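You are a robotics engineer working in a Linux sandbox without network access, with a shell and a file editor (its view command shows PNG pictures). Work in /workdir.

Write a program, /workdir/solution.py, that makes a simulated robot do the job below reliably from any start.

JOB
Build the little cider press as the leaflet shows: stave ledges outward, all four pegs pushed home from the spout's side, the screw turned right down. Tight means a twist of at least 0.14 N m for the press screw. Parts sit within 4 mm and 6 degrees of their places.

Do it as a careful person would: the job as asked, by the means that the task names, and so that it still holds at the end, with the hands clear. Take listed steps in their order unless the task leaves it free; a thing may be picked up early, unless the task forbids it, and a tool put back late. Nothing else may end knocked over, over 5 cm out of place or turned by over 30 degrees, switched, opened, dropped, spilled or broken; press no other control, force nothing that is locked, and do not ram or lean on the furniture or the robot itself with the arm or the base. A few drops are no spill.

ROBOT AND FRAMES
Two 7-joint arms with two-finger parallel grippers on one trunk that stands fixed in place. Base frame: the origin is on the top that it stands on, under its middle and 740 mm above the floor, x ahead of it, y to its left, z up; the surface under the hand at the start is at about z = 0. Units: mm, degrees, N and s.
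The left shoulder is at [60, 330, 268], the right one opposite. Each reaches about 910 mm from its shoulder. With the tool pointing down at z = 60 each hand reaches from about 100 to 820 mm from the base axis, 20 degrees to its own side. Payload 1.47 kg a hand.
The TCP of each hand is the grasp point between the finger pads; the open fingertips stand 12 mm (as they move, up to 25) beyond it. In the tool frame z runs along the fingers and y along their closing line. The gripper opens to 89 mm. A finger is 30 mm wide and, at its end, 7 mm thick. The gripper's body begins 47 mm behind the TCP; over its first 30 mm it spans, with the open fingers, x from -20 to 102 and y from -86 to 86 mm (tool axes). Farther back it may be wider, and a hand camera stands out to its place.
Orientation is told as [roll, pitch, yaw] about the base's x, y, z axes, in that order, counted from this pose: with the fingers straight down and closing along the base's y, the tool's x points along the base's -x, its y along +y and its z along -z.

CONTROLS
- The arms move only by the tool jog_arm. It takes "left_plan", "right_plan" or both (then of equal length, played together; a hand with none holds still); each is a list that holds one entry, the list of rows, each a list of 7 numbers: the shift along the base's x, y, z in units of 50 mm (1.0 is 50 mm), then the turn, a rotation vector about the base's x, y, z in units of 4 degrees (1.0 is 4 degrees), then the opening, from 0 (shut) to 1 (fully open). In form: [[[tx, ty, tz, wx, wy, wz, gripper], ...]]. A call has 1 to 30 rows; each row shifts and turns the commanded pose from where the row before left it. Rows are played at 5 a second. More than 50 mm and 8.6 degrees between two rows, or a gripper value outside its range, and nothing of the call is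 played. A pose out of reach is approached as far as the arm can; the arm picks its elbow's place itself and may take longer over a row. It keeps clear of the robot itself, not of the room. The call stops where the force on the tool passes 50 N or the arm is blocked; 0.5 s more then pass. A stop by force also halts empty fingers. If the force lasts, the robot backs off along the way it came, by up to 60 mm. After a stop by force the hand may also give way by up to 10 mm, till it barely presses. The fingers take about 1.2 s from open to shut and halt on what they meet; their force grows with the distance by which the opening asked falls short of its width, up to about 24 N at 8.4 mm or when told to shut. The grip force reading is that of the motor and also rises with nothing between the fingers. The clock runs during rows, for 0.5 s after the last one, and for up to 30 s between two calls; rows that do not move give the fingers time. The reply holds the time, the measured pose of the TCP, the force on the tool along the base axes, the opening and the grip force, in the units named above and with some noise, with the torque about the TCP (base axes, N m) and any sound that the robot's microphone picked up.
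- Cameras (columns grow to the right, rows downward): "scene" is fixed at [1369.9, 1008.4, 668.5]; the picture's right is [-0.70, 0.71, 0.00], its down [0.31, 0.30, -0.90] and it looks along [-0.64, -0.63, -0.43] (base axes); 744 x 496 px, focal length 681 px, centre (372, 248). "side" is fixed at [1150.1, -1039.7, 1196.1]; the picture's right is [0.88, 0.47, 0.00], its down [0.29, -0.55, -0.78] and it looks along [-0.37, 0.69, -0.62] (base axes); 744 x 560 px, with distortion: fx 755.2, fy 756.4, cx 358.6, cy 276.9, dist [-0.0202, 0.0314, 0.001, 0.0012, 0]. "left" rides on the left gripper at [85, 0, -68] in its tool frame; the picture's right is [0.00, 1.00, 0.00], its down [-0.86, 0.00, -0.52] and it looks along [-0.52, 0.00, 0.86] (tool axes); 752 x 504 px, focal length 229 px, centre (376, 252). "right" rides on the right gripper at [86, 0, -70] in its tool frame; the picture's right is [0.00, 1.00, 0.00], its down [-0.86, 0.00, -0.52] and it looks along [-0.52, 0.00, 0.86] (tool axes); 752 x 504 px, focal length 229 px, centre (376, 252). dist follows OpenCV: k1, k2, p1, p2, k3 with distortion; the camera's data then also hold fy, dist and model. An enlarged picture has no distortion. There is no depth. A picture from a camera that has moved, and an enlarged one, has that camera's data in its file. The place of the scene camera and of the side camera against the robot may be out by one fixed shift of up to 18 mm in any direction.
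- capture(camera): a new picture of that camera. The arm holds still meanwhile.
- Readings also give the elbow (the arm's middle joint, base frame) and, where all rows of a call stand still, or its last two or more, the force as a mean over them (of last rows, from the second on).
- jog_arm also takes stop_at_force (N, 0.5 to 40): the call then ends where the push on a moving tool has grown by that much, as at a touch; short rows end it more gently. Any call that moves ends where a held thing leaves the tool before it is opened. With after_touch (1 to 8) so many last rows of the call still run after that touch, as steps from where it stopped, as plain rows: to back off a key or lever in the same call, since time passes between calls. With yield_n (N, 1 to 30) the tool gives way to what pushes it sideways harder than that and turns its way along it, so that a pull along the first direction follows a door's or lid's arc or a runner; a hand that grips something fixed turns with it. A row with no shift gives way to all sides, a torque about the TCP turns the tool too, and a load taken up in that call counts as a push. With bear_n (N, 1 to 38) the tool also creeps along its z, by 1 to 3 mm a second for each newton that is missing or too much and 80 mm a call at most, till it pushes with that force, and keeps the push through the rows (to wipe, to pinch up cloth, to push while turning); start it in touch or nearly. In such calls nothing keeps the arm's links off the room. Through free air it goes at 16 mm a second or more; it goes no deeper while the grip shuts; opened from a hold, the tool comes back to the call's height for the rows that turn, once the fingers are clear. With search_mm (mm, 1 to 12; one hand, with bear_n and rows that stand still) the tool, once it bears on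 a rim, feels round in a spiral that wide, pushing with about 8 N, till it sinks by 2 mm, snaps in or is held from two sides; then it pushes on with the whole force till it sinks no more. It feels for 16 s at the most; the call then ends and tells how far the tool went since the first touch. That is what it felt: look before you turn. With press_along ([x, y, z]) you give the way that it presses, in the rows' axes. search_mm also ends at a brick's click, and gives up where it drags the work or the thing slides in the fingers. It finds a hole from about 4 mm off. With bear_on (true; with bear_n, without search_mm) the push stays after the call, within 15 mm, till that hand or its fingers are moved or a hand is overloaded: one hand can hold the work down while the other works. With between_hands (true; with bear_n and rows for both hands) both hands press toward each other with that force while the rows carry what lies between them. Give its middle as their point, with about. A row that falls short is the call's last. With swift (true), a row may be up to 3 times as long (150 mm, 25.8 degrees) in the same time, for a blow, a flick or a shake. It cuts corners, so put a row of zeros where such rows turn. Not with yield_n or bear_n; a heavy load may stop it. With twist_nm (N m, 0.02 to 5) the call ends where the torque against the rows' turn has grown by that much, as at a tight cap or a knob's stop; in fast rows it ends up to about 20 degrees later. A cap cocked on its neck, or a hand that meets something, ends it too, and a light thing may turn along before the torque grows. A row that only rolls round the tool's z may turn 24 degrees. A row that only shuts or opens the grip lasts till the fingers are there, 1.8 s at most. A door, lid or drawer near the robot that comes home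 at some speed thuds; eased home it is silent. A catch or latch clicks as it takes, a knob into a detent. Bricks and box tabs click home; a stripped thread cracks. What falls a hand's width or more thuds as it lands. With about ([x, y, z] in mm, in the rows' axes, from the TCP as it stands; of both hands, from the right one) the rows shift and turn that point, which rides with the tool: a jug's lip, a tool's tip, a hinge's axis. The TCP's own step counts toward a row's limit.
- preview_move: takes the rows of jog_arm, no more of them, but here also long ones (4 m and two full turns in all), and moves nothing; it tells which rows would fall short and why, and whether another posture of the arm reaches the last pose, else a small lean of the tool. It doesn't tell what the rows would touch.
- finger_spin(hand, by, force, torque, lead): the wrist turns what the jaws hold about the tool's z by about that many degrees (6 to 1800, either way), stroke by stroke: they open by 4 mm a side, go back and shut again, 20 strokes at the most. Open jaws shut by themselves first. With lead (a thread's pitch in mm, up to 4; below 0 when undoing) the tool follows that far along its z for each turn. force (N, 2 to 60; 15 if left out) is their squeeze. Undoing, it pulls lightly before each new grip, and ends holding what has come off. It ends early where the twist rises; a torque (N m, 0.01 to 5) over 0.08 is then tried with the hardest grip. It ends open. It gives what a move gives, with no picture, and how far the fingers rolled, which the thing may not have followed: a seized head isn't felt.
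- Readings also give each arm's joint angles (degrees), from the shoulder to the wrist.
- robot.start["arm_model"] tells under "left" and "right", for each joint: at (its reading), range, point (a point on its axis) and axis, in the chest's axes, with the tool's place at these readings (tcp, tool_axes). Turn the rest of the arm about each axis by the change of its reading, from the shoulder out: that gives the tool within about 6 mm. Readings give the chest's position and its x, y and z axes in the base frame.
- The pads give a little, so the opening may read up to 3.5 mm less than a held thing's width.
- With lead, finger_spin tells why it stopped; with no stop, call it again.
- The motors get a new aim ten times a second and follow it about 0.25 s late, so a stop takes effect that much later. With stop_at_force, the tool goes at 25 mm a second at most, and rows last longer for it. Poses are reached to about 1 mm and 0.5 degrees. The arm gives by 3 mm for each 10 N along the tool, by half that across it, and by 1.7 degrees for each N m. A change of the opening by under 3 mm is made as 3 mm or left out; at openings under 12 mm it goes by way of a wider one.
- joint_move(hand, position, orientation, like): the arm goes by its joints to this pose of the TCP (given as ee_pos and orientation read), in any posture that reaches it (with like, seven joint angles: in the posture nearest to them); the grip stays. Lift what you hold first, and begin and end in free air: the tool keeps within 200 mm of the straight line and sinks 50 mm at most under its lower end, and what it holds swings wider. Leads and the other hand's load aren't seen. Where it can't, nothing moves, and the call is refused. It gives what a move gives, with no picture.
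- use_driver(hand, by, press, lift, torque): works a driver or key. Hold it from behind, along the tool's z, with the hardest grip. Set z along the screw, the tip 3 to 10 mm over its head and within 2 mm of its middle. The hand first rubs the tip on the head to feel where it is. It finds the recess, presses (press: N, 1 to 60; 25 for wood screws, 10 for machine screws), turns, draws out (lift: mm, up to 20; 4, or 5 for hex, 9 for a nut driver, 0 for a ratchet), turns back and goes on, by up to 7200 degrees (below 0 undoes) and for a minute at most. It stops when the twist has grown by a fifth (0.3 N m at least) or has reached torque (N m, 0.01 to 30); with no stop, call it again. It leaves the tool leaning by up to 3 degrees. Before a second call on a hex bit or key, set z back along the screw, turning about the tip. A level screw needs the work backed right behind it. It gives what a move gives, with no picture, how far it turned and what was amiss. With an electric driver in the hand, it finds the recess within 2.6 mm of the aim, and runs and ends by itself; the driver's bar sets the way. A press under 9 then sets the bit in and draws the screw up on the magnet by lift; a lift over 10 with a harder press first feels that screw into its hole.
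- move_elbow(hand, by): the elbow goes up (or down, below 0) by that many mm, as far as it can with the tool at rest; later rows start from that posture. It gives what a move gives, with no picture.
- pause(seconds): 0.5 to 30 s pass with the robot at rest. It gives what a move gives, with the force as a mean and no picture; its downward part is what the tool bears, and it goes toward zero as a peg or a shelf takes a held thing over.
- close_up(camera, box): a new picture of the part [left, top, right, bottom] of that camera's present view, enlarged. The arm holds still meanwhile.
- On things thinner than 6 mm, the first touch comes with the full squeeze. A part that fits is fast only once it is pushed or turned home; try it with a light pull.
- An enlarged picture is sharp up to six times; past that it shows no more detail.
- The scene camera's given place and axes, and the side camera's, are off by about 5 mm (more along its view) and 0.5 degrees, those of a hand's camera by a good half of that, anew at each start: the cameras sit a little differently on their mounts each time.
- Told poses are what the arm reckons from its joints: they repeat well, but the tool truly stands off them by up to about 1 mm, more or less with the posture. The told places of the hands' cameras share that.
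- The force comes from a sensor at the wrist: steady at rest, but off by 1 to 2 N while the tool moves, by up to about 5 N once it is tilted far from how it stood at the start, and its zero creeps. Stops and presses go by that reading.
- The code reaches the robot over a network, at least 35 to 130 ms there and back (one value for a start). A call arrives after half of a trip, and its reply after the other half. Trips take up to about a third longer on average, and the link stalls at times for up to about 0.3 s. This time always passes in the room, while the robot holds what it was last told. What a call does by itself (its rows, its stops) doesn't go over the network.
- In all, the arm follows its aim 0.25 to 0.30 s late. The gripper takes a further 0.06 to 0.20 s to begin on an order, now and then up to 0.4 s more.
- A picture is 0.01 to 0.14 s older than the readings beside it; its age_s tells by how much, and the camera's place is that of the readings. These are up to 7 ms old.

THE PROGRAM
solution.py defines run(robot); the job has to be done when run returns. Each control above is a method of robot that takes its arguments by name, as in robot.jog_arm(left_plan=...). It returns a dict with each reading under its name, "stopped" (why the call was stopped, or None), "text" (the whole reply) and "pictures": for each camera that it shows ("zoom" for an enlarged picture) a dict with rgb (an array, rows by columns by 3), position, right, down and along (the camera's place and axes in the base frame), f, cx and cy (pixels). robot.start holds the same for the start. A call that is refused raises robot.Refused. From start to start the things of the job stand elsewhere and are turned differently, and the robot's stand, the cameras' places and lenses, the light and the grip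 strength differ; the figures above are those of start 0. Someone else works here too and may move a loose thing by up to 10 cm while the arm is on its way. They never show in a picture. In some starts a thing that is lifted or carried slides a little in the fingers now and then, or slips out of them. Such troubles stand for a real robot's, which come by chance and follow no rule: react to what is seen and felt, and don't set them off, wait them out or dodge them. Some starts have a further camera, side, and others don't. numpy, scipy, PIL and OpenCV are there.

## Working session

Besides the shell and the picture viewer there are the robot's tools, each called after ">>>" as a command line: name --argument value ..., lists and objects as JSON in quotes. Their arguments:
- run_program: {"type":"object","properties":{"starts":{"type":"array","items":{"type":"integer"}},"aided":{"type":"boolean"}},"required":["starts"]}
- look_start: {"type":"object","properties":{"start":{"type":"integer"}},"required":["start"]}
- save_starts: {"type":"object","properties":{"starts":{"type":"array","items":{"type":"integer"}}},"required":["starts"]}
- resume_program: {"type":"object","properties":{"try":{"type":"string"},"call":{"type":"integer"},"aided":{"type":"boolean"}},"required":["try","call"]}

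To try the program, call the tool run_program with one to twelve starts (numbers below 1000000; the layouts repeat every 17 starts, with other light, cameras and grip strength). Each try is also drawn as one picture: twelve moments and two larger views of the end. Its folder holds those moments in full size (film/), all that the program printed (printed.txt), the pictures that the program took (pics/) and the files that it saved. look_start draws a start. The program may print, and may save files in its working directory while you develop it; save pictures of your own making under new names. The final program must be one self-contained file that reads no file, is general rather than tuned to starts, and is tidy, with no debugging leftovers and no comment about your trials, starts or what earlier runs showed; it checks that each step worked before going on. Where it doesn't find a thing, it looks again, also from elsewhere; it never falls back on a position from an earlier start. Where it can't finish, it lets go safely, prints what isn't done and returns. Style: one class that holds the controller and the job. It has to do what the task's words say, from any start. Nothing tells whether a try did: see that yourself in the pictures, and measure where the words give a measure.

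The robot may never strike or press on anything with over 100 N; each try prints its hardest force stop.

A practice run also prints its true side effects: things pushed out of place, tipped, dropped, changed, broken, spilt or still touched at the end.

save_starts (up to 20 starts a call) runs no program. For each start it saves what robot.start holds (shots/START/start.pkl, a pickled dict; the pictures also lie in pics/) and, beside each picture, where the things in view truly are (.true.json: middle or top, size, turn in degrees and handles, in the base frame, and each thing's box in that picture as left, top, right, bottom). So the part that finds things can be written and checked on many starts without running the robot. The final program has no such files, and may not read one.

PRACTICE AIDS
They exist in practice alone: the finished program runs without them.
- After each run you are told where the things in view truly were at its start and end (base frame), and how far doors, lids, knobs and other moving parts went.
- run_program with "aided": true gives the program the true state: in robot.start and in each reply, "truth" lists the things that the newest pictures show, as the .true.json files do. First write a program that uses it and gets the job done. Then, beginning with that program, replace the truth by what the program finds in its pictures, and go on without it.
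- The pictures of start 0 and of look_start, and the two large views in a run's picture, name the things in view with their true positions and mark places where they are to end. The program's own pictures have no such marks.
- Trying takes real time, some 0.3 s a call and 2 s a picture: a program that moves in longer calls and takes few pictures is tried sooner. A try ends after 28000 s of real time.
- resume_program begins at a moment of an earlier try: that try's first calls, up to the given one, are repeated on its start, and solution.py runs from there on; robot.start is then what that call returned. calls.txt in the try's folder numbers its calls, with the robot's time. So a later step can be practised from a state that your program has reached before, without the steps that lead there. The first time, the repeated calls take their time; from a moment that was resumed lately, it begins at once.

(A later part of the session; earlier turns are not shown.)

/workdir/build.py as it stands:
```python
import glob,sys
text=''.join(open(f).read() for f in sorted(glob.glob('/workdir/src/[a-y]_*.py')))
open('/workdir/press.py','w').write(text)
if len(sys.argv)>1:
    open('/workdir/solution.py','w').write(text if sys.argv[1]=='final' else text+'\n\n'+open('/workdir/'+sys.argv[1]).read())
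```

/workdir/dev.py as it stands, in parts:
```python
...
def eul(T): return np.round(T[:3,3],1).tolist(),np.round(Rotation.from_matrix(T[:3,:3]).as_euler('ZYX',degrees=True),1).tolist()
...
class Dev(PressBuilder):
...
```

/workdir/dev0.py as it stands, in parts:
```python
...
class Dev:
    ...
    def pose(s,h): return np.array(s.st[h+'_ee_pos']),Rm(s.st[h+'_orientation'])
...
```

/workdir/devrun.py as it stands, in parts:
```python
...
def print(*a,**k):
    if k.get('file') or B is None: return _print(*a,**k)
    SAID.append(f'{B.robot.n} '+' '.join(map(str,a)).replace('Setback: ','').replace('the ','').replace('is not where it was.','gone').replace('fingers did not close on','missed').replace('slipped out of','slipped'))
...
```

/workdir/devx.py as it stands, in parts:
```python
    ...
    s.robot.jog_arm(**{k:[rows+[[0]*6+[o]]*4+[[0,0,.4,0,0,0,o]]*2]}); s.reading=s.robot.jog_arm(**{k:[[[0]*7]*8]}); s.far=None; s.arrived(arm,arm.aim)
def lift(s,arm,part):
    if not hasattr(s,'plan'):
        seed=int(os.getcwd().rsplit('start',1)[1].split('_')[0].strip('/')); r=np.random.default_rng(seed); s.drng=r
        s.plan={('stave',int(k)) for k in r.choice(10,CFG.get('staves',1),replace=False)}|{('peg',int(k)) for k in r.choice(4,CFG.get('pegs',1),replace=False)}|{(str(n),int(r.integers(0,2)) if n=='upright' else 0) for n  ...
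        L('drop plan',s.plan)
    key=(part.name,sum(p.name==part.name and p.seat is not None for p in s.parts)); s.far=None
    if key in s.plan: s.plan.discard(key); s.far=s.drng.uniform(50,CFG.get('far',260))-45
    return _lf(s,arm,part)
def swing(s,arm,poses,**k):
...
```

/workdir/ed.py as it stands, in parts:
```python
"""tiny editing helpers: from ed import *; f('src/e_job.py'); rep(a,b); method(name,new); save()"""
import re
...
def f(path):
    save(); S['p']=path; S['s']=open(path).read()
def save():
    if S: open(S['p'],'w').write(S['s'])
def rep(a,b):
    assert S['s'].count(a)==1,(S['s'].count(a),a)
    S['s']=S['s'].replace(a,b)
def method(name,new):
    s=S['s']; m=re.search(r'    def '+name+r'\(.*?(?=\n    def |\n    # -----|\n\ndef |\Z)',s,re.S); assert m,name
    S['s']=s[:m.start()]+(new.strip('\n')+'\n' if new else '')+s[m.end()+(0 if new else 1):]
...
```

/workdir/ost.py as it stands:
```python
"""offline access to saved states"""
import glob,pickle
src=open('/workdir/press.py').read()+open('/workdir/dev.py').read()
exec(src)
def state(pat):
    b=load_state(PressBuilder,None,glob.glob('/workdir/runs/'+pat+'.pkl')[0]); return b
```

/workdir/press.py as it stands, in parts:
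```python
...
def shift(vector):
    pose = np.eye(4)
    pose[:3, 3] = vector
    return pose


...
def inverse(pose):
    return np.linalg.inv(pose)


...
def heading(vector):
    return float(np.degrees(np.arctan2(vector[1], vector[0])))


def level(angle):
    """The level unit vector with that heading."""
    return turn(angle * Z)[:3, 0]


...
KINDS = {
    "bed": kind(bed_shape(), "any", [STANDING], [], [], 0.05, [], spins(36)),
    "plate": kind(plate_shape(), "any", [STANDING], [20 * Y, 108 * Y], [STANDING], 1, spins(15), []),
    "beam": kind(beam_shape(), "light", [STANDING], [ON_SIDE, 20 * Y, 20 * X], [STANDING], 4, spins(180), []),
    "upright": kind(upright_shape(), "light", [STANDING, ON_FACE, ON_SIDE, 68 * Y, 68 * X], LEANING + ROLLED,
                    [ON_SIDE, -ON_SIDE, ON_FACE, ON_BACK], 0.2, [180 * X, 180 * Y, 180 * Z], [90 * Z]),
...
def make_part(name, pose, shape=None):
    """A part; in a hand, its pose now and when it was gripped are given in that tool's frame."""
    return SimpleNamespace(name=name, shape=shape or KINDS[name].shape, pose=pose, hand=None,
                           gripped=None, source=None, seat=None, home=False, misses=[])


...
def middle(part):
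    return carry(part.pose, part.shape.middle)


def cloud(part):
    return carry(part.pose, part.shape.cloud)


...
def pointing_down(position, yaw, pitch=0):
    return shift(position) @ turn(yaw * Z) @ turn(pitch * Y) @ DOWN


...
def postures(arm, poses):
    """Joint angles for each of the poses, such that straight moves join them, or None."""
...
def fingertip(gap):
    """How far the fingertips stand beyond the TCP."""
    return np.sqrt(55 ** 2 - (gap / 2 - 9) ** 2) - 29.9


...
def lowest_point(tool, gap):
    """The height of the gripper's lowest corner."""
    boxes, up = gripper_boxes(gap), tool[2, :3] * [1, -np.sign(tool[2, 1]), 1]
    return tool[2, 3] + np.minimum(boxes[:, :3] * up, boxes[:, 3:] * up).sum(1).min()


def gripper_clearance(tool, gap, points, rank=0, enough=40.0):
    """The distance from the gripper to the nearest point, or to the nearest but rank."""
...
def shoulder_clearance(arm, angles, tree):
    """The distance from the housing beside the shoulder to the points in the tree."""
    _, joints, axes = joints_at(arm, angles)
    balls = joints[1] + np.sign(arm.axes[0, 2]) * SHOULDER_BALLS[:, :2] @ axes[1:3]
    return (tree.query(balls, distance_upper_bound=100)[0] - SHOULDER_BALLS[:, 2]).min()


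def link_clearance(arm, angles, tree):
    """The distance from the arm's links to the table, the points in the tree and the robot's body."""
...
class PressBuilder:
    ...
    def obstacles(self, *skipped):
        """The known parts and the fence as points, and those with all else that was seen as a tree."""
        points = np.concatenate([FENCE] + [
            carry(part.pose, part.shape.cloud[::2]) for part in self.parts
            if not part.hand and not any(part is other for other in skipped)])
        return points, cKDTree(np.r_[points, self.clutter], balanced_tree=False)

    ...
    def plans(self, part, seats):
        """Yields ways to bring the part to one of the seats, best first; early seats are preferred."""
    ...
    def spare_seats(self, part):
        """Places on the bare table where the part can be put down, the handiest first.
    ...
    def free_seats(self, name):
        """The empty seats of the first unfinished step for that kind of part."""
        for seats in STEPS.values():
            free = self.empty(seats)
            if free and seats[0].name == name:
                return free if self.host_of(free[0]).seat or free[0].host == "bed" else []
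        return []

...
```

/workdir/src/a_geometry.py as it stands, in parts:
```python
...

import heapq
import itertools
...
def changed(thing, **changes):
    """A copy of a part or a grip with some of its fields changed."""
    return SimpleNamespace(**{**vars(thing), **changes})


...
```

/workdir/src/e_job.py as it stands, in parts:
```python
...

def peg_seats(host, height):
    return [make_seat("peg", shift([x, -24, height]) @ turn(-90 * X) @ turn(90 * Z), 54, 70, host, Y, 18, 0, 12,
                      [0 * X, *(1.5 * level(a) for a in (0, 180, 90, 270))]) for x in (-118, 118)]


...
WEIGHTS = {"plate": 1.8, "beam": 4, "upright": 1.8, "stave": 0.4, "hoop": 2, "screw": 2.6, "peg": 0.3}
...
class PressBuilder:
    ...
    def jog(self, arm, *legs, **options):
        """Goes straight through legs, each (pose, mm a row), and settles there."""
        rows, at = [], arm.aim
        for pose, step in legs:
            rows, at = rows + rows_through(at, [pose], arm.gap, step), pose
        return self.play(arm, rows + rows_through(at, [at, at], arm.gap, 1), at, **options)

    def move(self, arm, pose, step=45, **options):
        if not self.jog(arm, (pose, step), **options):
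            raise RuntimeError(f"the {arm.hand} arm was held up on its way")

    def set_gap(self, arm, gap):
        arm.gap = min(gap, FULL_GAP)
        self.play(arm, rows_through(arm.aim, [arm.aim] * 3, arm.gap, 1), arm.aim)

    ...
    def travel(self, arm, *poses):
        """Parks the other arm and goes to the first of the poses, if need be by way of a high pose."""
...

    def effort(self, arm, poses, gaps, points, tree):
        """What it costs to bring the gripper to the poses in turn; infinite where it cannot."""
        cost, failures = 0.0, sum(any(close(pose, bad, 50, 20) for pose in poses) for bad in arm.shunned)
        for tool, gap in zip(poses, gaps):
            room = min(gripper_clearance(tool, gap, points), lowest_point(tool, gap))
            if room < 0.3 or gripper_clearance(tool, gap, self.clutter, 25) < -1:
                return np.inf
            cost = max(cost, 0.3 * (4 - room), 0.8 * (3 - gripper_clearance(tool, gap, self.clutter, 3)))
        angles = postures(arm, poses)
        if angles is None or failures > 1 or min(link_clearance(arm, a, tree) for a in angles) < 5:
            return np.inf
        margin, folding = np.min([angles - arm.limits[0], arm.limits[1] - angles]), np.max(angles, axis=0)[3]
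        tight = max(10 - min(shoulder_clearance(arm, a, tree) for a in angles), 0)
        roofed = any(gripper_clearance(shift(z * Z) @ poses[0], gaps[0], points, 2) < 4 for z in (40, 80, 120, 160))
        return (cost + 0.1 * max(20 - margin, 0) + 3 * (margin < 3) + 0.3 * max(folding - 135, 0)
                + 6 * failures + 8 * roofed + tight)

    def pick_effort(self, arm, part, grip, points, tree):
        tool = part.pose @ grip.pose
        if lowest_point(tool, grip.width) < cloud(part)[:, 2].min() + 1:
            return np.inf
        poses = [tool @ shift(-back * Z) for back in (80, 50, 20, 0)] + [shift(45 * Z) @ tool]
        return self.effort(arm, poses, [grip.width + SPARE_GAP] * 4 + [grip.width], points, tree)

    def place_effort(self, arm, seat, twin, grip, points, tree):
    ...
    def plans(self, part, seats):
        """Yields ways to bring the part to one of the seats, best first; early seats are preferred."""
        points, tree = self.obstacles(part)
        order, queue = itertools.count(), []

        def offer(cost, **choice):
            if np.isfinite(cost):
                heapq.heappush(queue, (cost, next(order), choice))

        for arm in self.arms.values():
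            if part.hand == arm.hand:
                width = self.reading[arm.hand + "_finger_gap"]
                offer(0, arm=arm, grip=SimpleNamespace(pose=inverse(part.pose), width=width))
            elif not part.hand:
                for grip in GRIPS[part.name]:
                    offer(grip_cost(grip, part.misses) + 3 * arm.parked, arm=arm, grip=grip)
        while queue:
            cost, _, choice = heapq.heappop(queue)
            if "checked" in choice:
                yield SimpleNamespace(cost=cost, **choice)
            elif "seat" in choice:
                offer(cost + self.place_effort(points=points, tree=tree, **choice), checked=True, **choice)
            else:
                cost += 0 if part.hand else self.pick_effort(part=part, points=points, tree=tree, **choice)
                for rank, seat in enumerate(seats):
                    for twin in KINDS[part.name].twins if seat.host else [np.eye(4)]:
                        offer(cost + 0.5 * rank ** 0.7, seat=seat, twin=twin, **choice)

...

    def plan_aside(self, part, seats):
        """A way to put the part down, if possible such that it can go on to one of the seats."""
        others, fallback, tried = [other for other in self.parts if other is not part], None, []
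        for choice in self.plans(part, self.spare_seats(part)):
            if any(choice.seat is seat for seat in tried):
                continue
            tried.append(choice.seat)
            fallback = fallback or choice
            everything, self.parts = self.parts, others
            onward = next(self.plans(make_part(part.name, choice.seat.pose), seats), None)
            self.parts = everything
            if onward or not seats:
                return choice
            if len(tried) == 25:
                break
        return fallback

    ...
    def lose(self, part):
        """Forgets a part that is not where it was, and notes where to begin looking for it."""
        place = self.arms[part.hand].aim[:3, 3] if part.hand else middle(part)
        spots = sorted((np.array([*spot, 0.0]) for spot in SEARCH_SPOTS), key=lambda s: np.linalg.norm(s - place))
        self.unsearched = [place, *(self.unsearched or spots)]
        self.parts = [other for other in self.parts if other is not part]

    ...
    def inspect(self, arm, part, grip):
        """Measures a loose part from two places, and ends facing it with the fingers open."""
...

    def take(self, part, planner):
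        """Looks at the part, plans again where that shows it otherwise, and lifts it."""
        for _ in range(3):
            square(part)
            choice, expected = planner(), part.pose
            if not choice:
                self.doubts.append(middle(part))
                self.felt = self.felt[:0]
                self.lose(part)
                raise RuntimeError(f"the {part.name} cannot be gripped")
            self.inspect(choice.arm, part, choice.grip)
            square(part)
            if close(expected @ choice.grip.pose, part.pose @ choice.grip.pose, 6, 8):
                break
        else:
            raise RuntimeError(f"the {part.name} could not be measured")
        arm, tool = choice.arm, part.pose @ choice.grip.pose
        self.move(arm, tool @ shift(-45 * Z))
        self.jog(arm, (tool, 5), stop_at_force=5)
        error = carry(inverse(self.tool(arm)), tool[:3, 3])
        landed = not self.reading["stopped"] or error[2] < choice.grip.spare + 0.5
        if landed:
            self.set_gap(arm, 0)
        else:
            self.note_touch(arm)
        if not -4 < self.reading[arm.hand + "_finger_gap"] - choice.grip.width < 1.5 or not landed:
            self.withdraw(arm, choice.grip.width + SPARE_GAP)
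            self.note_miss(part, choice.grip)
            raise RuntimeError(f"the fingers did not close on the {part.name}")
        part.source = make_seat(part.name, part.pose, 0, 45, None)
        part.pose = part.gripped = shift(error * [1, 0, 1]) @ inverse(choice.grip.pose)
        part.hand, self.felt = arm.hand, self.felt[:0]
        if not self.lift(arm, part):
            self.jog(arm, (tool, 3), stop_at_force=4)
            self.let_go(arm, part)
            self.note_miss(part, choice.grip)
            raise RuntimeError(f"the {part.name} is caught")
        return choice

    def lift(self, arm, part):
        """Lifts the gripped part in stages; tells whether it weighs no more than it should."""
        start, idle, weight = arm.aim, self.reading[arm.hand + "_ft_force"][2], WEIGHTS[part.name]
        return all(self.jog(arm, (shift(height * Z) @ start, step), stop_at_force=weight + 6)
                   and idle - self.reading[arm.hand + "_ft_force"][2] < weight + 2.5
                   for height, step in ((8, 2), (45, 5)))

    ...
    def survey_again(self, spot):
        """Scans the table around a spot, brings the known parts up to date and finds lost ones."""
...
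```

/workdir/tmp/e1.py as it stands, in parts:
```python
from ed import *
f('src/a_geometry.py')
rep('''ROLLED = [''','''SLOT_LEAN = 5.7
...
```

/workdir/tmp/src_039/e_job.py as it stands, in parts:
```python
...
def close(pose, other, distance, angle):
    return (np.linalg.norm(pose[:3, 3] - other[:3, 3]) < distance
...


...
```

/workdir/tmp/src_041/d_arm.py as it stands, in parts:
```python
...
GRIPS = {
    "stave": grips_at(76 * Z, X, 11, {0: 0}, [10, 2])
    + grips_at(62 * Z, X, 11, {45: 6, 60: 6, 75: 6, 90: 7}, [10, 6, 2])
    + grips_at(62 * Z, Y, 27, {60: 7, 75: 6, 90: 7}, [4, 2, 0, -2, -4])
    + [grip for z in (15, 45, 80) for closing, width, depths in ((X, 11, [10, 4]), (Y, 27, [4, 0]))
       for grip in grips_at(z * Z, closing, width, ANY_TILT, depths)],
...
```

```bash
cd /workdir && ./lg 042_start206 390 398 170 | head -14; ./lg 042_start209 330 340 170 | head -16; ls runs/042_start206 runs/042_start209 | grep "03.._inspect" | tr '\n' ' '
```

```text
390 l 782.0 [471.2,-179.7,102.3] [2.8,-1.3,-170.4] F [0.43,0.28,-0.2] T [-0.02,0.06,0.01] g 34.8 
# fit inspect stave [ 2.35 2.14 -2.07 1.04 -0.75 1.18] s0.69/0.64
392 l 785.3 [468.5,-181.3,95.4] [1.6,-0.5,-170.9] F [0.24,0.28,-0.38] T [-0.03,0.04,0.01] g 34.8 
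393 l 788.2 [468.4,-182.2,51.4] [1.5,-0.4,-170.9] F [0.0,0.61,2.11] T [-0.02,0.06,0.02] g 35.2 
394 l 789.8 [468.9,-181.9,51.8] [1.5,-0.4,-170.9] F [-0.11,1.43,2.93] T [0.04,0.06,0.01] g 27.3 
395 l 791.7 [468.1,-182.0,57.8] [1.5,-0.4,-170.9] F [0.2,0.21,-0.66] T [-0.05,0.05,-0.01] g 27.3 
396 l 793.4 [468.6,-182.4,52.1] [1.5,-0.4,-170.9] F [-0.57,1.46,2.79] T [-0.08,0.03,0.01] g 27.3 ["row 5: F
397 l 794.8 [468.6,-182.3,52.1] [1.5,-0.4,-170.9] F [0.33,0.57,0.03] T [-0.07,0.09,0.01] g 36.1 
398 l 796.7 [468.6,-180.9,102.1] [1.6,-0.4,-170.9] F [-0.01,0.49,-0.36] T [-0.07,0.02,0.0] g 36.1 
# EXC the stave is caught
#state 398 ['stave']
# inspect stave ([541.1,-85.0,12.8],[-4.6,-4.5,0.8]) left grip ([0.0,0.0,91.0],[-90.0,0.0,180.0]) 11
330 r 548.4 [527.2,-202.4,127.8] [-18.3,-38.2,115.0] F [0.17,-0.07,-0.23] T [0.0,-0.02,0.04] g 34.8 
332 r 550.3 [590.5,-218.5,82.7] [-18.1,-38.3,115.1] F [0.67,-0.27,-0.3] T [0.01,0.0,0.05] g 34.8 
# fit inspect stave [-0.02 -0.29 -0.57 -0.07 0.19 -0.06] s0.71/0.70
334 r 553.4 [590.6,-214.7,78.6] [-18.1,-38.3,115.1] F [0.44,-0.28,-0.39] T [0.06,0.02,0.08] g 34.8 
335 r 556.5 [591.7,-185.1,44.7] [-18.2,-38.3,115.1] F [0.19,-0.77,0.7] T [0.08,-0.06,0.03] g 35.2 
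336 r 558.3 [592.6,-184.8,46.2] [-18.2,-38.6,115.1] F [0.89,-0.34,2.57] T [0.09,-0.12,0.03] g 27.2 
337 r 560.1 [591.3,-184.8,51.8] [-17.8,-38.6,114.8] F [-0.1,0.24,-0.28] T [-0.02,-0.06,0.01] g 27.2 
338 r 561.5 [591.7,-185.1,46.2] [-17.8,-38.6,114.8] F [0.0,0.0,0.6] T [0.0,-0.05,0.03] g 27.2 ["row 4: F
339 r 562.9 [591.7,-185.1,46.2] [-17.8,-38.6,114.8] F [0.0,-0.09,-0.07] T [0.03,-0.04,0.03] g 36.4 
340 r 565.0 [590.2,-218.5,83.1] [-17.8,-38.6,114.8] F [0.13,-0.04,-0.14] T [0.02,0.0,0.06] g 36.4 
# EXC the stave is caught
#state 340 ['stave']
# inspect stave ([626.1,-46.4,11.8],[-7.5,0.0,0.3]) right grip ([0.0,0.0,91.0],[90.0,0.0,180.0]) 11
fit0391_inspect.pkl fit0303_inspect.pkl fit0328_inspect.pkl fit0333_inspect.pkl fit0345_inspect.pkl fit0371_inspect.pkl 
```

```bash
cd /workdir && ./p build.py && nproc && sed -n '/^def joints_at/,/^def gripper_boxes/p' src/d_arm.py && cat > tmp/t3.py <<'E'
from ost import *
import cProfile,pstats
b=state('042_start204/state311')
p=[p for p in b.parts if not p.seat and p.name=='stave' and p.pose[2,2]<.9][0]
print({k:len(v) for k,v in GRIPS.items()},len(b.clutter),len(b.obstacles(p)[0]))
pr=cProfile.Profile(); pr.enable()
print(next(b.plans(p,b.free_seats('stave')),None) is None)
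c=next(b.plans(p,b.spare_seats(p))); print(c.cost,eul(c.seat.pose))
pr.disable(); pstats.Stats(pr).sort_stats('cumtime').print_stats(14)
E
./p tmp/t3.py | cut -c1-130 | tail -26
```

```text
2
def joints_at(arm, angles):
    """The tool's pose, and a point on each joint's axis and that axis, at these angles."""
    pose, points, axes = np.eye(4), [], []
    for point, axis, change in zip(arm.points, arm.axes, angles - arm.zero):
        points.append(pose[:3, :3] @ point + pose[:3, 3])
        axes.append(pose[:3, :3] @ axis)
        pose = pose @ turn(change * axis, point)
    return pose @ arm.home, np.array(points), np.array(axes)


def solve_joints(arm, pose, angles):
    """Joint angles near the given ones that reach the pose with the elbow up, or None."""
    for round_ in range(50):
        tool, points, axes = joints_at(arm, angles)
        error = np.r_[(pose[:3, 3] - tool[:3, 3]) / 300, cv2.Rodrigues(pose[:3, :3] @ tool[:3, :3].T)[0].ravel()]
        if round_ > 8 and np.linalg.norm(error) < 2e-3:
            return angles
        jacobian = np.c_[np.cross(axes, tool[:3, 3] - points) / 300, axes].T
        undo = jacobian.T @ np.linalg.inv(jacobian @ jacobian.T + 1e-4 * np.eye(6))
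        comfort = (angles.clip(*(arm.limits + [[15], [-15]])) - angles) * 0.5 - angles * [0, 0, 0.3, 0, 0.05, 0, 0]
        step = np.degrees(undo @ error) + (np.eye(7) - undo @ jacobian) @ comfort * (round_ < 20)
        angles = np.clip(angles + step * min(1, 25 / (abs(step).max() + 1e-9)), *arm.limits)
    return None


def postures(arm, poses):
    """Joint angles for each of the poses, such that straight moves join them, or None."""
    wrists = np.array([carry(pose, -247 * Z) for pose in poses]) - arm.points[0]
    if np.linalg.norm(wrists, axis=1).max() > 725:
        return None
    azimuth, sense = heading(wrists[0]), np.sign(arm.axes[0, 2])
    roll = heading(poses[0][:3, 0] - poses[0][:3, 2] * poses[0][2, 0]) - azimuth
    for extra in (0, -120, 120):
        angles = np.array([sense * azimuth, 10, 0, 90, 0, 80, (extra - sense * roll + 180) % 360 - 180])
        found = []
        for pose in poses:
            angles = solve_joints(arm, pose, angles)
            if angles is None or abs(angles[2]) > 60 or (found and abs(angles - found[-1]).max() > 70):
                break
            found.append(angles)
        else:
            return found
    return None


def roll_left(arm, pose):
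    """How far the wrist can roll on clockwise from the pose, seen from behind the tool."""
    angles, sense = postures(arm, [pose]), np.sign(arm.axes[6] @ arm.home[:3, 2])
    return max(sense * (arm.limits[:, 6] - angles[0][6])) if angles else 0


def fingertip(gap):
    """How far the fingertips stand beyond the TCP."""
    return np.sqrt(55 ** 2 - (gap / 2 - 9) ** 2) - 29.9


def gripper_boxes(gap):
{'stave': 448, 'hoop': 84, 'plate': 360, 'upright': 440, 'beam': 36, 'screw': 52, 'peg': 212} 14900 33457
True
16.989641505236058 ([592.0, -350.0, 5.5], [0.0, 90.0, 0.0])
         4974746 function calls (4967522 primitive calls) in 11.605 seconds

   Ordered by: cumulative time
   List reduced from 223 to 14 due to restriction <14>

   ncalls  tottime  percall  cumtime  percall filename:lineno(function)
   7036/5    0.001    0.000    9.466    1.893 {built-in method builtins.next}
        3    0.323    0.108    9.466    3.155 <string>:1502(plans)
      589    0.018    0.000    8.326    0.014 <string>:1469(effort)
     4698    1.986    0.000    4.665    0.001 <string>:953(gripper_clearance)
     1792    0.011    0.000    4.448    0.002 <string>:1486(pick_effort)
      421    0.008    0.000    4.040    0.010 <string>:1493(place_effort)
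      255    0.007    0.000    3.381    0.013 <string>:896(postures)
      558    0.429    0.001    3.363    0.006 <string>:881(solve_joints)
    38194    2.391    0.000    2.391    0.000 {method 'reduce' of 'numpy.ufunc' objects}
        1    2.096    2.096    2.139    2.139 <string>:1530(spare_seats)
    13872    0.594    0.000    1.772    0.000 <string>:871(joints_at)
     4746    0.005    0.000    1.433    0.000 {method 'all' of 'numpy.ndarray' objects}
    97160    0.364    0.000    1.086    0.000 <string>:33(turn)
```

```bash
cd /workdir && cat > tmp/e2.py <<'E'
from ed import *
f('src/e_job.py')
method('effort','''    def effort(self, arm, poses, gaps, points, tree):
        """What it costs to bring the gripper to the poses in turn; infinite where it cannot."""
        room, loose_room = min(map(lowest_point, poses, gaps)), 3
        for tool, gap in zip(poses[::-1], gaps[::-1]):
            if (room < 0.3 or (room := min(room, gripper_clearance(tool, gap, points))) < 0.3
                    or gripper_clearance(tool, gap, self.clutter, 25) < -1):
                return np.inf
            loose_room = min(loose_room, gripper_clearance(tool, gap, self.clutter, 3))
        failures = sum(any(close(pose, bad, 50, 20) for pose in poses) for bad in arm.shunned)
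        angles = postures(arm, poses)
        if angles is None or failures > 1 or min(link_clearance(arm, a, tree) for a in angles) < 5:
            return np.inf
        margin, folding = np.min([angles - arm.limits[0], arm.limits[1] - angles]), np.max(angles, axis=0)[3]
        tight = max(10 - min(shoulder_clearance(arm, a, tree) for a in angles), 0)
        roofed = any(gripper_clearance(shift(z * Z) @ poses[0], gaps[0], points, 2) < 4 for z in (40, 80, 120, 160))
        return (max(0.3 * (4 - room), 0.8 * (3 - loose_room)) + 0.1 * max(20 - margin, 0) + 3 * (margin < 3)
                + 0.3 * max(folding - 135, 0) + 6 * failures + 8 * roofed + tight)
''')
rep('''        """Yields ways to bring the part to one of the seats, best first; early seats are preferred."""''',
'''        """Yields ways to bring the part to one of the seats, best first.

        Early seats are preferred; those that are struck from the list meanwhile are passed over.
        """''')
rep('''            if "checked" in choice:
''','''            if "seat" in choice and not any(choice["seat"] is seat for seat in seats):
                continue
            if "checked" in choice:
''')
method('plan_aside','''    def leads_on(self, part, pose, seats):
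        """Whether the part, once put down in that pose, could be brought to one of the seats."""
        everything, self.parts = self.parts, [other for other in self.parts if other is not part]
        onward = next(self.plans(make_part(part.name, pose), seats), None)
        self.parts = everything
        return bool(onward)

    def plan_aside(self, part, seats):
        """A way to put the part down, such that it can go on to one of the seats or at least be turned over."""
        spare, choices = self.spare_seats(part), []
        handy = [seat for seat in spare if np.allclose(seat.pose[2, :3], KINDS[part.name].aside[0][2, :3])]
        for choice in itertools.islice(self.plans(part, spare), 24):
            if not seats or self.leads_on(part, choice.seat.pose, seats):
                return choice
            choices.append(choice)
            spare[:] = [seat for seat in spare if not close(seat.pose, choice.seat.pose, 150, 10)]
        self.rng.shuffle(choices)
        turnable = (choice for choice in choices if self.leads_on(part, choice.seat.pose, handy))
        return next(itertools.chain(turnable, choices), None)

    def plan_shove(self, part):
        """A push along a lying part, with the shut fingers, that leaves it free on the bare table."""
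        points, tree = self.obstacles(part)
        body, bare, choices = cloud(part), cKDTree(self.table[:, :2]), []
        higher = cKDTree(tree.data[tree.data[:, 2] > body[:, 2].min() + 4])
        for side, far in itertools.product((0, 180) if abs(part.pose[2, 2]) < 0.5 else (), range(40, 201, 20)):
            way = level(heading(part.pose[:3, 2]) + side)
            rear, front = (body[body @ end > max(body @ end) - 8] for end in (-way, way))
            track = np.linspace(front.mean(0), front.mean(0) + (far + 25) * way, 50)
            if higher.query(track)[0].min() < 7 or bare.query(track[-1, :2])[0] > 20:
                continue
            spot = np.r_[rear.mean(0)[:2], rear[:, 2].min() + 4 + fingertip(0)] - 25 * way
            crowding = min(len(tree.query_ball_point(middle(part) + far * way, 35)), 100)
            for arm, spin in itertools.product(self.arms.values(), (0, 180)):
                tool = pointing_down(spot, heading(way) + spin)
                poses = [shift(offset) @ tool for offset in (50 * Z, 0 * Z, far / 2 * way, (far + 6) * way)]
                cost = self.effort(arm, poses, [0] * 4, points, tree) + far / 20 + crowding / 5 + spin / 60
                choices += [SimpleNamespace(cost=cost, arm=arm, poses=poses, way=way)] * int(np.isfinite(cost))
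        return min(choices, key=lambda choice: choice.cost, default=None)
''')
rep('''            if not choice:
                self.doubts.append(middle(part))
                self.felt = self.felt[:0]
                self.lose(part)
                raise RuntimeError(f"the {part.name} cannot be gripped")
''','''            if not choice:
                self.work_free(part)
                raise RuntimeError(f"the {part.name} cannot be gripped where it was")
''')
rep('''    def take(self, part, planner):''','''    def work_free(self, part):
        """Pushes a part that cannot be gripped out into the open, or else forgets it to seek it anew."""
        self.felt, part.misses = self.felt[:0], []
        if choice := self.plan_shove(part):
            self.inspect(choice.arm, part, SimpleNamespace(pose=inverse(part.pose) @ choice.poses[1], width=0))
            choice = self.plan_shove(part)
        if not choice:
            self.doubts.append(middle(part))
            return self.lose(part)
        arm, (above, behind, _, end) = choice.arm, choice.poses
        self.travel(arm, *choice.poses)
        self.set_gap(arm, 0)
        if self.jog(arm, (behind, 5), stop_at_force=4):
            self.jog(arm, (end, 5), stop_at_force=3)
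        part.pose = shift(max((arm.aim - behind)[:3, 3] @ choice.way - 6, 0) * choice.way) @ part.pose
        self.jog(arm, (shift(-4 * choice.way) @ arm.aim, 5), (shift(50 * Z - 4 * choice.way) @ arm.aim, 20))
        self.set_gap(arm, 30)
        self.survey_again(middle(part))

    def take(self, part, planner):''')
rep('''        self.move(arm, tool @ shift(-45 * Z))
''','''        self.move(arm, tool @ shift(-45 * Z))
        idle = self.reading[arm.hand + "_ft_force"][2]
''')
rep('if not self.lift(arm, part):','if not self.lift(arm, part, idle):')
rep('''    def lift(self, arm, part):
        """Lifts the gripped part in stages; tells whether it weighs no more than it should."""
        start, idle, weight = arm.aim, self.reading[arm.hand + "_ft_force"][2], WEIGHTS[part.name]''',
'''    def lift(self, arm, part, idle):
        """Lifts the gripped part in stages; tells whether it adds no more than its weight to the idle force."""
        start, weight = arm.aim, WEIGHTS[part.name]''')
save()
E
./p tmp/e2.py && sed -i 's/def lift(s,arm,part):/def lift(s,arm,part,idle):/; s/return _lf(s,arm,part)/return _lf(s,arm,part,idle)/' devx.py && ./p build.py && cat > tmp/t3.py <<'E'
from ost import *
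for st in ['042_start204/state311','042_start204/state291','042_start212/state414','042_start202/state410'.replace('042','041'),'042_start206/state471']:
    b=state(st)
    p=[p for p in b.parts if not p.seat and p.name=='stave' and p.pose[2,2]<.9 and p.pose[0,3]>500][0]
    for k in range(3):
        t=time.time(); d=next(b.plans(p,b.free_seats('stave')),None)
        if d: print(st,'direct',d.cost); break
        c=b.plan_aside(p,b.free_seats('stave')); print(st,c.arm.hand,round(c.cost,1),eul(c.seat.pose),round(time.time()-t)); p.pose=c.seat.pose
for st in ['042_start205/state468','042_start205/state487','042_start207/state429','042_start207/state440']:
    b=state(st); p=[p for p in b.parts if not p.seat and p.name=='stave'][0]; t=time.time()
    c=b.plan_shove(p); print(st,middle(p).round(),c and (c.arm.hand,round(c.cost,1),eul(c.poses[1]),eul(c.poses[-1])),round(time.time()-t,1))
E
./p tmp/t3.py
```

```text
Still running in the background as job /tmp/bash_jobs.1000/832d6fae22ad (pid 19277).
```

```bash
cat /tmp/bash_jobs.1000/832d6fae22ad/stdout /tmp/bash_jobs.1000/832d6fae22ad/stderr; top -bn1 | head -12
```

```text
top - 09:02:51 up 17:22,  0 users,  load average: 1.05, 0.99, 1.18
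Tasks: 82 total, 2 running, 80 sleep, 0 d-sleep, 0 stopped, 0 zombie
%Cpu(s): 52.5 us,  0.0 sy,  0.0 ni, 47.5 id,  0.0 wa,  0.0 hi,  0.0 si,  0.0 st 
MiB Mem :   3984.7 total,   3269.3 free,    503.1 used,    508.2 buff/cache     
MiB Swap:      0.0 total,      0.0 free,      0.0 used.   3481.6 avail Mem 

  PID USER      PR  NI    VIRT    RES    SHR S  %CPU  %MEM     TIME+ COMMAND
19284 agent     20   0  501352 116840  47964 R  99.2   2.9   9:59.02 python3.13
  438 root      20   0   40400  22576   5076 S   5.0   0.6   4:22.10 python3.13
    1 root      10 -10   67388  14816   9888 S   0.0   0.4   6:21.61 process_a+
    2 root      20   0       0      0      0 S   0.0   0.0   0:00.01 kthreadd
    3 root      20   0       0      0      0 S   0.0   0.0   0:00.00 pool_work+
```

```bash
kill -- -$(cat /tmp/bash_jobs.1000/832d6fae22ad/pid); cd /workdir; cat > tmp/t4.py <<'E'
from ost import *
b=state('042_start204/state311')
p=[p for p in b.parts if not p.seat and p.name=='stave' and p.pose[2,2]<.9 and p.pose[0,3]>500][0]
lo=b.leads_on; T=time.time()
def leads(part,pose,seats):
    t=time.time(); r=lo(part,pose,seats); sys.stdout.write(f'{time.time()-T:.0f} {eul(pose)} {len(seats)} {r} {time.time()-t:.1f}\n'); sys.stdout.flush(); return r
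b.leads_on=leads
c=b.plan_aside(p,b.free_seats('stave')); print(c.cost,eul(c.seat.pose),time.time()-T)
E
timeout 150 ./p tmp/t4.py
```

```text
9 ([592.0, -350.0, 5.5], [0.0, 90.0, 0.0]) 5 False 2.3
12 ([606.1, -346.1, 5.5], [-45.0, 90.0, 0.0]) 5 False 2.3
16 ([486.1, -413.9, 5.5], [45.0, 90.0, 0.0]) 5 False 3.1
19 ([613.9, -316.1, 5.5], [-135.0, 90.0, 0.0]) 5 False 3.2
23 ([610.0, -302.0, 5.5], [-90.0, 90.0, 0.0]) 5 False 3.1
26 ([613.9, -383.9, 5.5], [135.0, 90.0, 0.0]) 5 False 3.4
30 ([550.0, -398.0, 5.5], [90.0, 90.0, 0.0]) 5 False 3.4
39 ([262.0, 310.0, 5.5], [0.0, 90.0, 0.0]) 5 False 5.8
43 ([336.1, 103.9, 5.5], [-45.0, 90.0, 0.0]) 5 False 3.8
48 ([606.1, 36.1, 5.5], [45.0, 90.0, 0.0]) 5 False 3.8
52 ([592.0, 70.0, 5.5], [0.0, 90.0, 0.0]) 5 False 4.0
55 ([426.1, -346.1, 5.5], [-45.0, 90.0, 0.0]) 5 False 2.9
61 ([568.0, -350.0, 5.5], [180.0, 90.0, 0.0]) 5 False 2.5
68 ([613.9, 103.9, 5.5], [-135.0, 90.0, 0.0]) 5 False 5.5
74 ([688.0, 70.0, 5.5], [180.0, 90.0, 0.0]) 5 False 5.7
78 ([640.0, 82.0, 5.5], [90.0, 90.0, 0.0]) 5 False 3.9
84 ([358.0, 309.8, 5.5], [-125.5, 89.7, 54.7]) 5 False 5.2
90 ([448.0, 39.8, 5.5], [-125.5, 89.7, 54.7]) 5 False 4.4
94 ([336.1, 103.9, 5.5], [-45.0, 90.0, 0.0]) 48 False 3.3
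100 ([592.0, 70.0, 5.5], [0.0, 90.0, 0.0]) 48 True 6.1
22.420128635638445 ([592.0, 70.0, 5.5], [0.0, 90.0, 0.0]) 100.3859715461731
```

```bash
cd /workdir && head -20 src/a_geometry.py | grep -n import; cat > tmp/e3.py <<'E'
from ed import *
f('src/e_job.py')
method('leads_on','''    def onward_test(self, part, seats):
        """A test of whether the part, once put down in some pose, could be brought to one of the seats."""
        (points, tree), grips = self.obstacles(part), GRIPS[part.name]

        @functools.cache
        def arrives(hand, k):
            return any(np.isfinite(self.place_effort(self.arms[hand], seat, twin, grips[k], points, tree))
                       for seat in seats for twin in twins_in(seat))

        return lambda pose: any(
            lowest_point(pose @ grip.pose, grip.width) > 1 and arrives(hand, k)
            and np.isfinite(self.pick_effort(arm, changed(part, pose=pose), grip, points, tree))
            for k, grip in enumerate(grips) for hand, arm in self.arms.items())
''')
method('plan_aside','''    def plan_aside(self, part, seats):
        """A way to put the part down, such that it can go on to one of the seats or at least be turned over."""
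        spare, choices = self.spare_seats(part), []
        handy = [seat for seat in spare if np.allclose(seat.pose[2, :3], KINDS[part.name].aside[0][2, :3])]
        seatable, turnable = self.onward_test(part, seats), self.onward_test(part, handy)
        for choice in self.plans(part, spare):
            if not seats or seatable(choice.seat.pose):
                return choice
            choices.append(choice)
            spare[:] = [seat for seat in spare if not close(seat.pose, choice.seat.pose, 150, 10)]
        self.rng.shuffle(choices)
        return next(itertools.chain((choice for choice in choices if turnable(choice.seat.pose)), choices), None)
''')
rep('''for twin in KINDS[part.name].twins if seat.host else [np.eye(4)]:''','''for twin in twins_in(seat):''')
rep('''def peg_seats(host, height):''','''def twins_in(seat):
    """The turns by which a part may sit differently in the seat; places on the table allow none."""
    return KINDS[seat.name].twins if seat.host else [np.eye(4)]


def peg_seats(host, height):''')
rep('''        if lowest_point(tool, grip.width) < cloud(part)[:, 2].min() + 1:''',
    '''        if lowest_point(tool, grip.width) < (part.shape.cloud @ part.pose[2, :3]).min() + part.pose[2, 3] + 1:''')
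save()
f('src/a_geometry.py')
rep('import heapq','import functools\nimport heapq')
save()
E
./p tmp/e3.py && ./p build.py && sed -i 's/range(3)/range(2)/' tmp/t3.py && PYTHONUNBUFFERED=1 timeout 400 ./p tmp/t3.py
```

```text
7:import heapq
8:import itertools
9:from types import SimpleNamespace
11:import cv2
12:import numpy as np
13:from scipy import ndimage
14:from scipy.spatial import ConvexHull, cKDTree
15:from scipy.spatial.transform import Rotation
042_start204/state311 right 22.4 ([592.0, 70.0, 5.5], [0.0, 90.0, 0.0]) 42
042_start204/state311 left 13.9 ([640.0, 70.0, 0.0], [-90.0, 0.0, 0.0]) 9
042_start204/state291 left 27.7 ([670.0, 112.0, 5.5], [90.0, 90.0, 0.0]) 20
042_start204/state291 left 12.6 ([670.0, 160.0, 0.0], [-90.0, 0.0, 0.0]) 7
042_start212/state414 right 24.2 ([340.0, 22.0, 5.5], [90.0, 90.0, 0.0]) 32
042_start212/state414 right 18.4 ([340.0, 70.0, 0.0], [90.0, 0.0, 0.0]) 34
041_start202/state410 left 32.3 ([670.0, 112.0, 13.3], [0.0, 0.0, -90.0]) 12
041_start202/state410 left 9.7 ([670.0, 160.0, 0.0], [180.0, 0.0, 0.0]) 6
042_start206/state471 right 21.8 ([670.0, -242.0, 5.5], [-90.0, 90.0, 0.0]) 20
042_start206/state471 right 26.9 ([340.0, 190.0, 0.0], [90.0, 0.0, 0.0]) 31
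042_start205/state468 [ 583. -131.   18.] ('right', np.float64(8.0), ([578.1, -60.8, 40.1], [93.9, 0.0, 180.0]), ([589.4, -226.4, 40.1], [93.9, 0.0, 180.0])) 1.0
042_start205/state487 [ 582. -133.   17.] ('right', np.float64(8.0), ([578.0, -63.1, 39.4], [93.6, 0.0, 180.0]), ([588.4, -228.7, 39.4], [93.6, 0.0, 180.0])) 1.1
042_start207/state429 [ 630. -234.    6.] ('right', np.float64(6.4), ([560.9, -247.0, 28.1], [10.1, 0.0, 180.0]), ([606.2, -239.0, 28.1], [10.1, 0.0, 180.0])) 0.8
042_start207/state440 [ 631. -234.    6.] ('right', np.float64(6.4), ([561.7, -246.1, 29.4], [9.8, 0.0, 180.0]), ([607.0, -238.3, 29.4], [9.8, 0.0, 180.0])) 0.7
```

```bash
cd /workdir && echo '{"calls":200,"setbacks":13,"parts":10,"staves":0,"pegs":0,"big":0,"state":"/workdir/runs/042_start205/state487.pkl"}' > cfg.json; ./p build.py dev.py; sed -n 486,489p runs/042_start205/calls.txt | cut -c1-150
```

```text
486 906.5 s jog_arm
487 908.5 s jog_arm
488 940.9 s joint_move
489 942.1 s jog_arm
```

>>> resume_program --try "042_start205" --call 487

```text
start 205: the program ran to its end; ended at 1155 s after 100 calls; force stops 0; side effects: none; picture: runs/043_start205/film.png
truly, at the start (base frame, mm): press bed middle [448.0, 190.0, 36.0], turned 81.0 degrees; basket stave middle [619.0, -222.0, 58.0], turned 3.0 degrees; basket stave middle [617.0, -172.0, 58.0], turned 3.0 degrees; basket stave middle [614.0, -122.0, 58.0], turned 3.0 degrees; basket stave middle [611.0, -72.0, 58.0], turned 3.0 degrees; basket stave middle [609.0, -22.0, 58.0], turned 3.0 degrees; basket stave middle [548.0, -226.0, 58.0], turned 3.0 degrees; basket stave middle [545.0, -176.0, 58.0], turned 3.0 degrees; basket stave middle [542.0, -126.0, 58.0], turned 3.0 degrees; basket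 stave middle [539.0, -76.0, 58.0], turned 3.0 degrees; basket stave middle [537.0, -26.0, 58.0], turned 3.0 degrees; iron hoop middle [423.0, -203.0, 18.0], turned -94.0 degrees; pressing plate middle [452.0, 464.0, 62.0], turned -112.0 degrees; oak upright middle [300.0, 421.0, 101.0], turned 74.0 degrees; oak upright middle [297.0, 515.0, 101.0], turned 150.0 degrees; dark peg middle [583.0, 395.0, 22.0], turned 90.0 degrees
truly, at the end (base frame, mm): press bed middle [448.0, 190.0, 36.0], turned 81.0 degrees; basket stave middle [390.0, 216.0, 102.0], turned 153.0 degrees; basket stave middle [400.0, 155.0, 102.0], turned -135.0 degrees; basket stave middle [385.0, 184.0, 102.0], turned -171.0 degrees; basket stave middle [444.0, 243.0, 102.0], turned 81.0 degrees; basket stave middle [483.0, 169.0, 102.0], turned -27.0 degrees; basket stave middle [460.0, 146.0, 102.0], turned -63.0 degrees; basket stave middle [473.0, 229.0, 102.0], turned 45.0 degrees; basket stave middle [428.0, 141.0, 102.0], turned -99.0 degrees; basket stave middle [413.0, 238.0, 102.0], turned 117.0 degrees; basket stave middle [488.0, 201.0, 102.0], turned 9.0 degrees; iron hoop middle [422.0, -203.0, 18.0], turned -94.0 degrees; pressing plate middle [452.0, 464.0, 62.0], turned -112.0 degrees; oak upright middle [300.0, 421.0, 101.0], turned 74.0 degrees; oak upright middle [297.0, 515.0, 101.0], turned 150.0 degrees; dark peg middle [583.0, 395.0, 22.0], turned 90.0 degrees
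496 missed stave.; 533 stave cannot be gripped where it was.; 587 Not done: hoop, pressing plate, uprights, lower pegs, crossbeam, upper pegs, screw.
placed 10 real 207
```

```bash
cd /workdir; ./lg 043_start205 505 522 150 | grep -v "^#  *stave" | head -22; ./lh 043_start205 522 590 170 | grep -v "^[0-9]* #  " | head
```

```text
506 r 950.4 [416.9,-157.9,342.5] [-0.1,12.0,179.9] F [-0.41,-0.18,-0.49] T [-0.01,0.0,0.0] g 20.0 
508 r 951.6 [446.9,-187.7,342.9] [-0.1,12.0,179.9] F [0.63,-0.09,-0.46] T [-0.07,0.03,-0.01] g 20.0 
# 509 survey_again [ 582. -133. 16.] new [('stave',([579.9,-85.2,17.5],[-1.0,83.6,85.5]),(0.76))] missing {} 20
#state 509 ['stave']
# 509 aside stave
# inspect stave ([579.9,-85.2,17.5],[-1.0,83.6,85.5]) right grip ([-21.5,2.8,-22.0],[173.6,89.5,180.0]) 0
510 joint r 973.4 [628.1,-119.9,114.0] [0.1,0.3,-86.4] F [0.5,0.3,-0.2] T [-0.03,0.07,0.0] g 20.0 
511 r 974.8 [627.7,-119.9,113.6] [0.1,0.3,-86.5] F [0.43,0.19,-0.59] T [-0.02,0.07,-0.01] g 8.0 
513 r 976.7 [579.0,-62.8,88.7] [0.1,0.2,-86.4] F [0.34,0.59,-0.72] T [-0.05,0.07,0.01] g 8.0 
# fit inspect stave [ 1.1 -1.09 0.2 0.15 1.36 -6.3 ] s0.75/0.51
515 joint r 979.7 [578.1,-63.4,88.7] [0.1,0.3,-86.5] F [0.2,0.3,-0.5] T [-0.04,0.03,0.0] g 8.0 
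516 r 980.9 [578.0,-63.3,88.6] [0.1,0.2,-86.5] F [0.33,0.34,-0.48] T [-0.05,0.04,0.01] g 8.0 
517 r 982.3 [578.1,-63.3,88.6] [0.1,0.2,-86.5] F [0.33,0.31,-0.51] T [-0.05,0.07,0.01] g 0.0 
518 r 985.3 [577.5,-62.9,38.8] [0.1,0.2,-86.5] F [0.43,0.37,-0.55] T [-0.03,0.06,0.0] g 0.0 
519 r 991.9 [586.9,-210.8,39.6] [0.1,0.3,-86.5] F [0.3,0.2,-0.4] T [-0.01,0.05,0.0] g 0.0 
520 r 993.6 [587.9,-229.2,39.4] [0.1,0.2,-86.5] F [0.48,0.34,-0.57] T [-0.03,0.08,0.01] g 0.0 
521 r 995.4 [587.6,-225.8,88.8] [0.1,0.2,-86.5] F [0.28,0.24,-0.36] T [-0.02,0.09,0.0] g 0.0 
522 r 997.2 [587.6,-225.8,88.8] [0.1,0.2,-86.5] F [0.43,0.28,-0.55] T [-0.04,0.07,0.0] g 30.0 
532 # 533 survey_again [ 591. -293.   16.] new [] missing {} 7
532 # EXC the stave cannot be gripped where it was
532 # 533 aside stave
532 # inspect stave ([591.7, -244.2, 15.9], [28.7, 81.2, 115.8]) right grip ([-25.0, 0.0, 76.5], [0.0, -60.0, 180.0]) 27
537 # inspect stave ([590.2, -245.6, 18.7], [99.1, 81.5, -174.5]) right grip ([-25.0, 0.0, 76.5], [0.0, -60.0, 180.0]) 27
548 # put stave right cost 25.9 ([640.0, 130.0, 0.0], [90.0, 0.0, 0.0])
558 # inspect stave ([641.7, 129.9, 0.5], [90.3, 0.9, -0.1]) left grip ([0.0, 0.0, 91.0], [-90.0, 0.0, 180.0]) 11
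571 # put stave left cost 5.6 [0]
```

```bash
cd /workdir && for r in runs/040_* runs/041_* runs/042_*; do grep -B3 -A14 "EXC the .* is not where it was" $r/log.txt | grep -E "# inspect|EXC|survey_again|fit inspect" | head -4 | cut -c1-190 | sed "s/^/$(basename $r | cut -c10-) /"; done 2>/dev/null | grep -v peg | head -44
```

```text
189 #  fit inspect stave [ -1.06  -0.03 -11.66   0.07  -0.07  -2.25] s0.40/0.46
189 # EXC the stave is not where it was
189 #  fit inspect stave [-1.28 -0.52  1.38 -0.17 -0.08  0.51] s0.48/0.36
189 # EXC the stave is not where it was
191 #  fit inspect plate [ 1.54  0.95 -3.26 -0.03 -0.35 -0.75] s0.19/0.26
191 # EXC the plate is not where it was
191 # 505 survey_again [467. 455.  59.] new [('plate', ([498.7, 456.1, 10.2], [-11.8, 0.1, 0.1]), np.float64(0.68))] missing {} 21
191 # inspect plate ([498.7, 456.1, 10.2], [-11.8, 0.1, 0.1]) left grip ([0.0, 0.0, 98.8], [90.0, 0.0, 180.0]) 30
194 #  fit inspect plate [-5.81 -0.59  2.94 -0.23  0.38  2.01] s0.07/0.18
194 # EXC the plate is not where it was
194 # 527 survey_again [473. 494.  65.] new [('plate', ([448.7, 441.4, 10.8], [-21.8, 0.1, 0.2]), np.float64(0.66))] missing {} 12
194 # inspect plate ([448.7, 441.4, 10.8], [-21.8, 0.1, 0.2]) left grip ([0.0, 0.0, 98.8], [90.0, 0.0, 180.0]) 30
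202 #  fit inspect stave [-4.73 -0.43 -1.65 -0.01  0.07  7.98] s0.39/0.44
202 # EXC the stave is not where it was
202 # 311 survey_again [594. -63.  58.] new [] missing {'stave': 1} 136
202 #  fit inspect stave [ 0.28 -1.4  -1.4   0.26  0.17 -2.49] s0.54/0.42
209 #  fit inspect stave [  0.93  -4.75   5.96  -0.08   0.04 175.01] s0.35/0.45
209 # EXC the stave is not where it was
210 #  fit inspect stave [ 3.84 -2.83  3.54  0.11 -0.14 -9.42] s0.28/0.42
210 # EXC the stave is not where it was
210 # 288 survey_again [ 614. -129.   60.] new [('stave', ([545.6, -171.1, 9.1], [7.0, -0.1, -0.0]), np.float64(0.58)), ('stave', ([604.0, -61.9, 10.5], [7.0, -0.1, 0.2]), np.float64(0.59)), ('s
```

```bash
cd /workdir && cat >> devx.py <<'E'
_se=Dev.search
def search(s,name):
    try: _se(s,name)
    except RuntimeError as e:
        if 'was not found' in str(e): s.setbacks=99
        raise
Dev.search=search
E
echo '{"calls":1400,"setbacks":13,"staves":0,"pegs":1,"big":2,"far":260}' > cfg.json; ./p build.py dev.py
```

```text
(no output)
```

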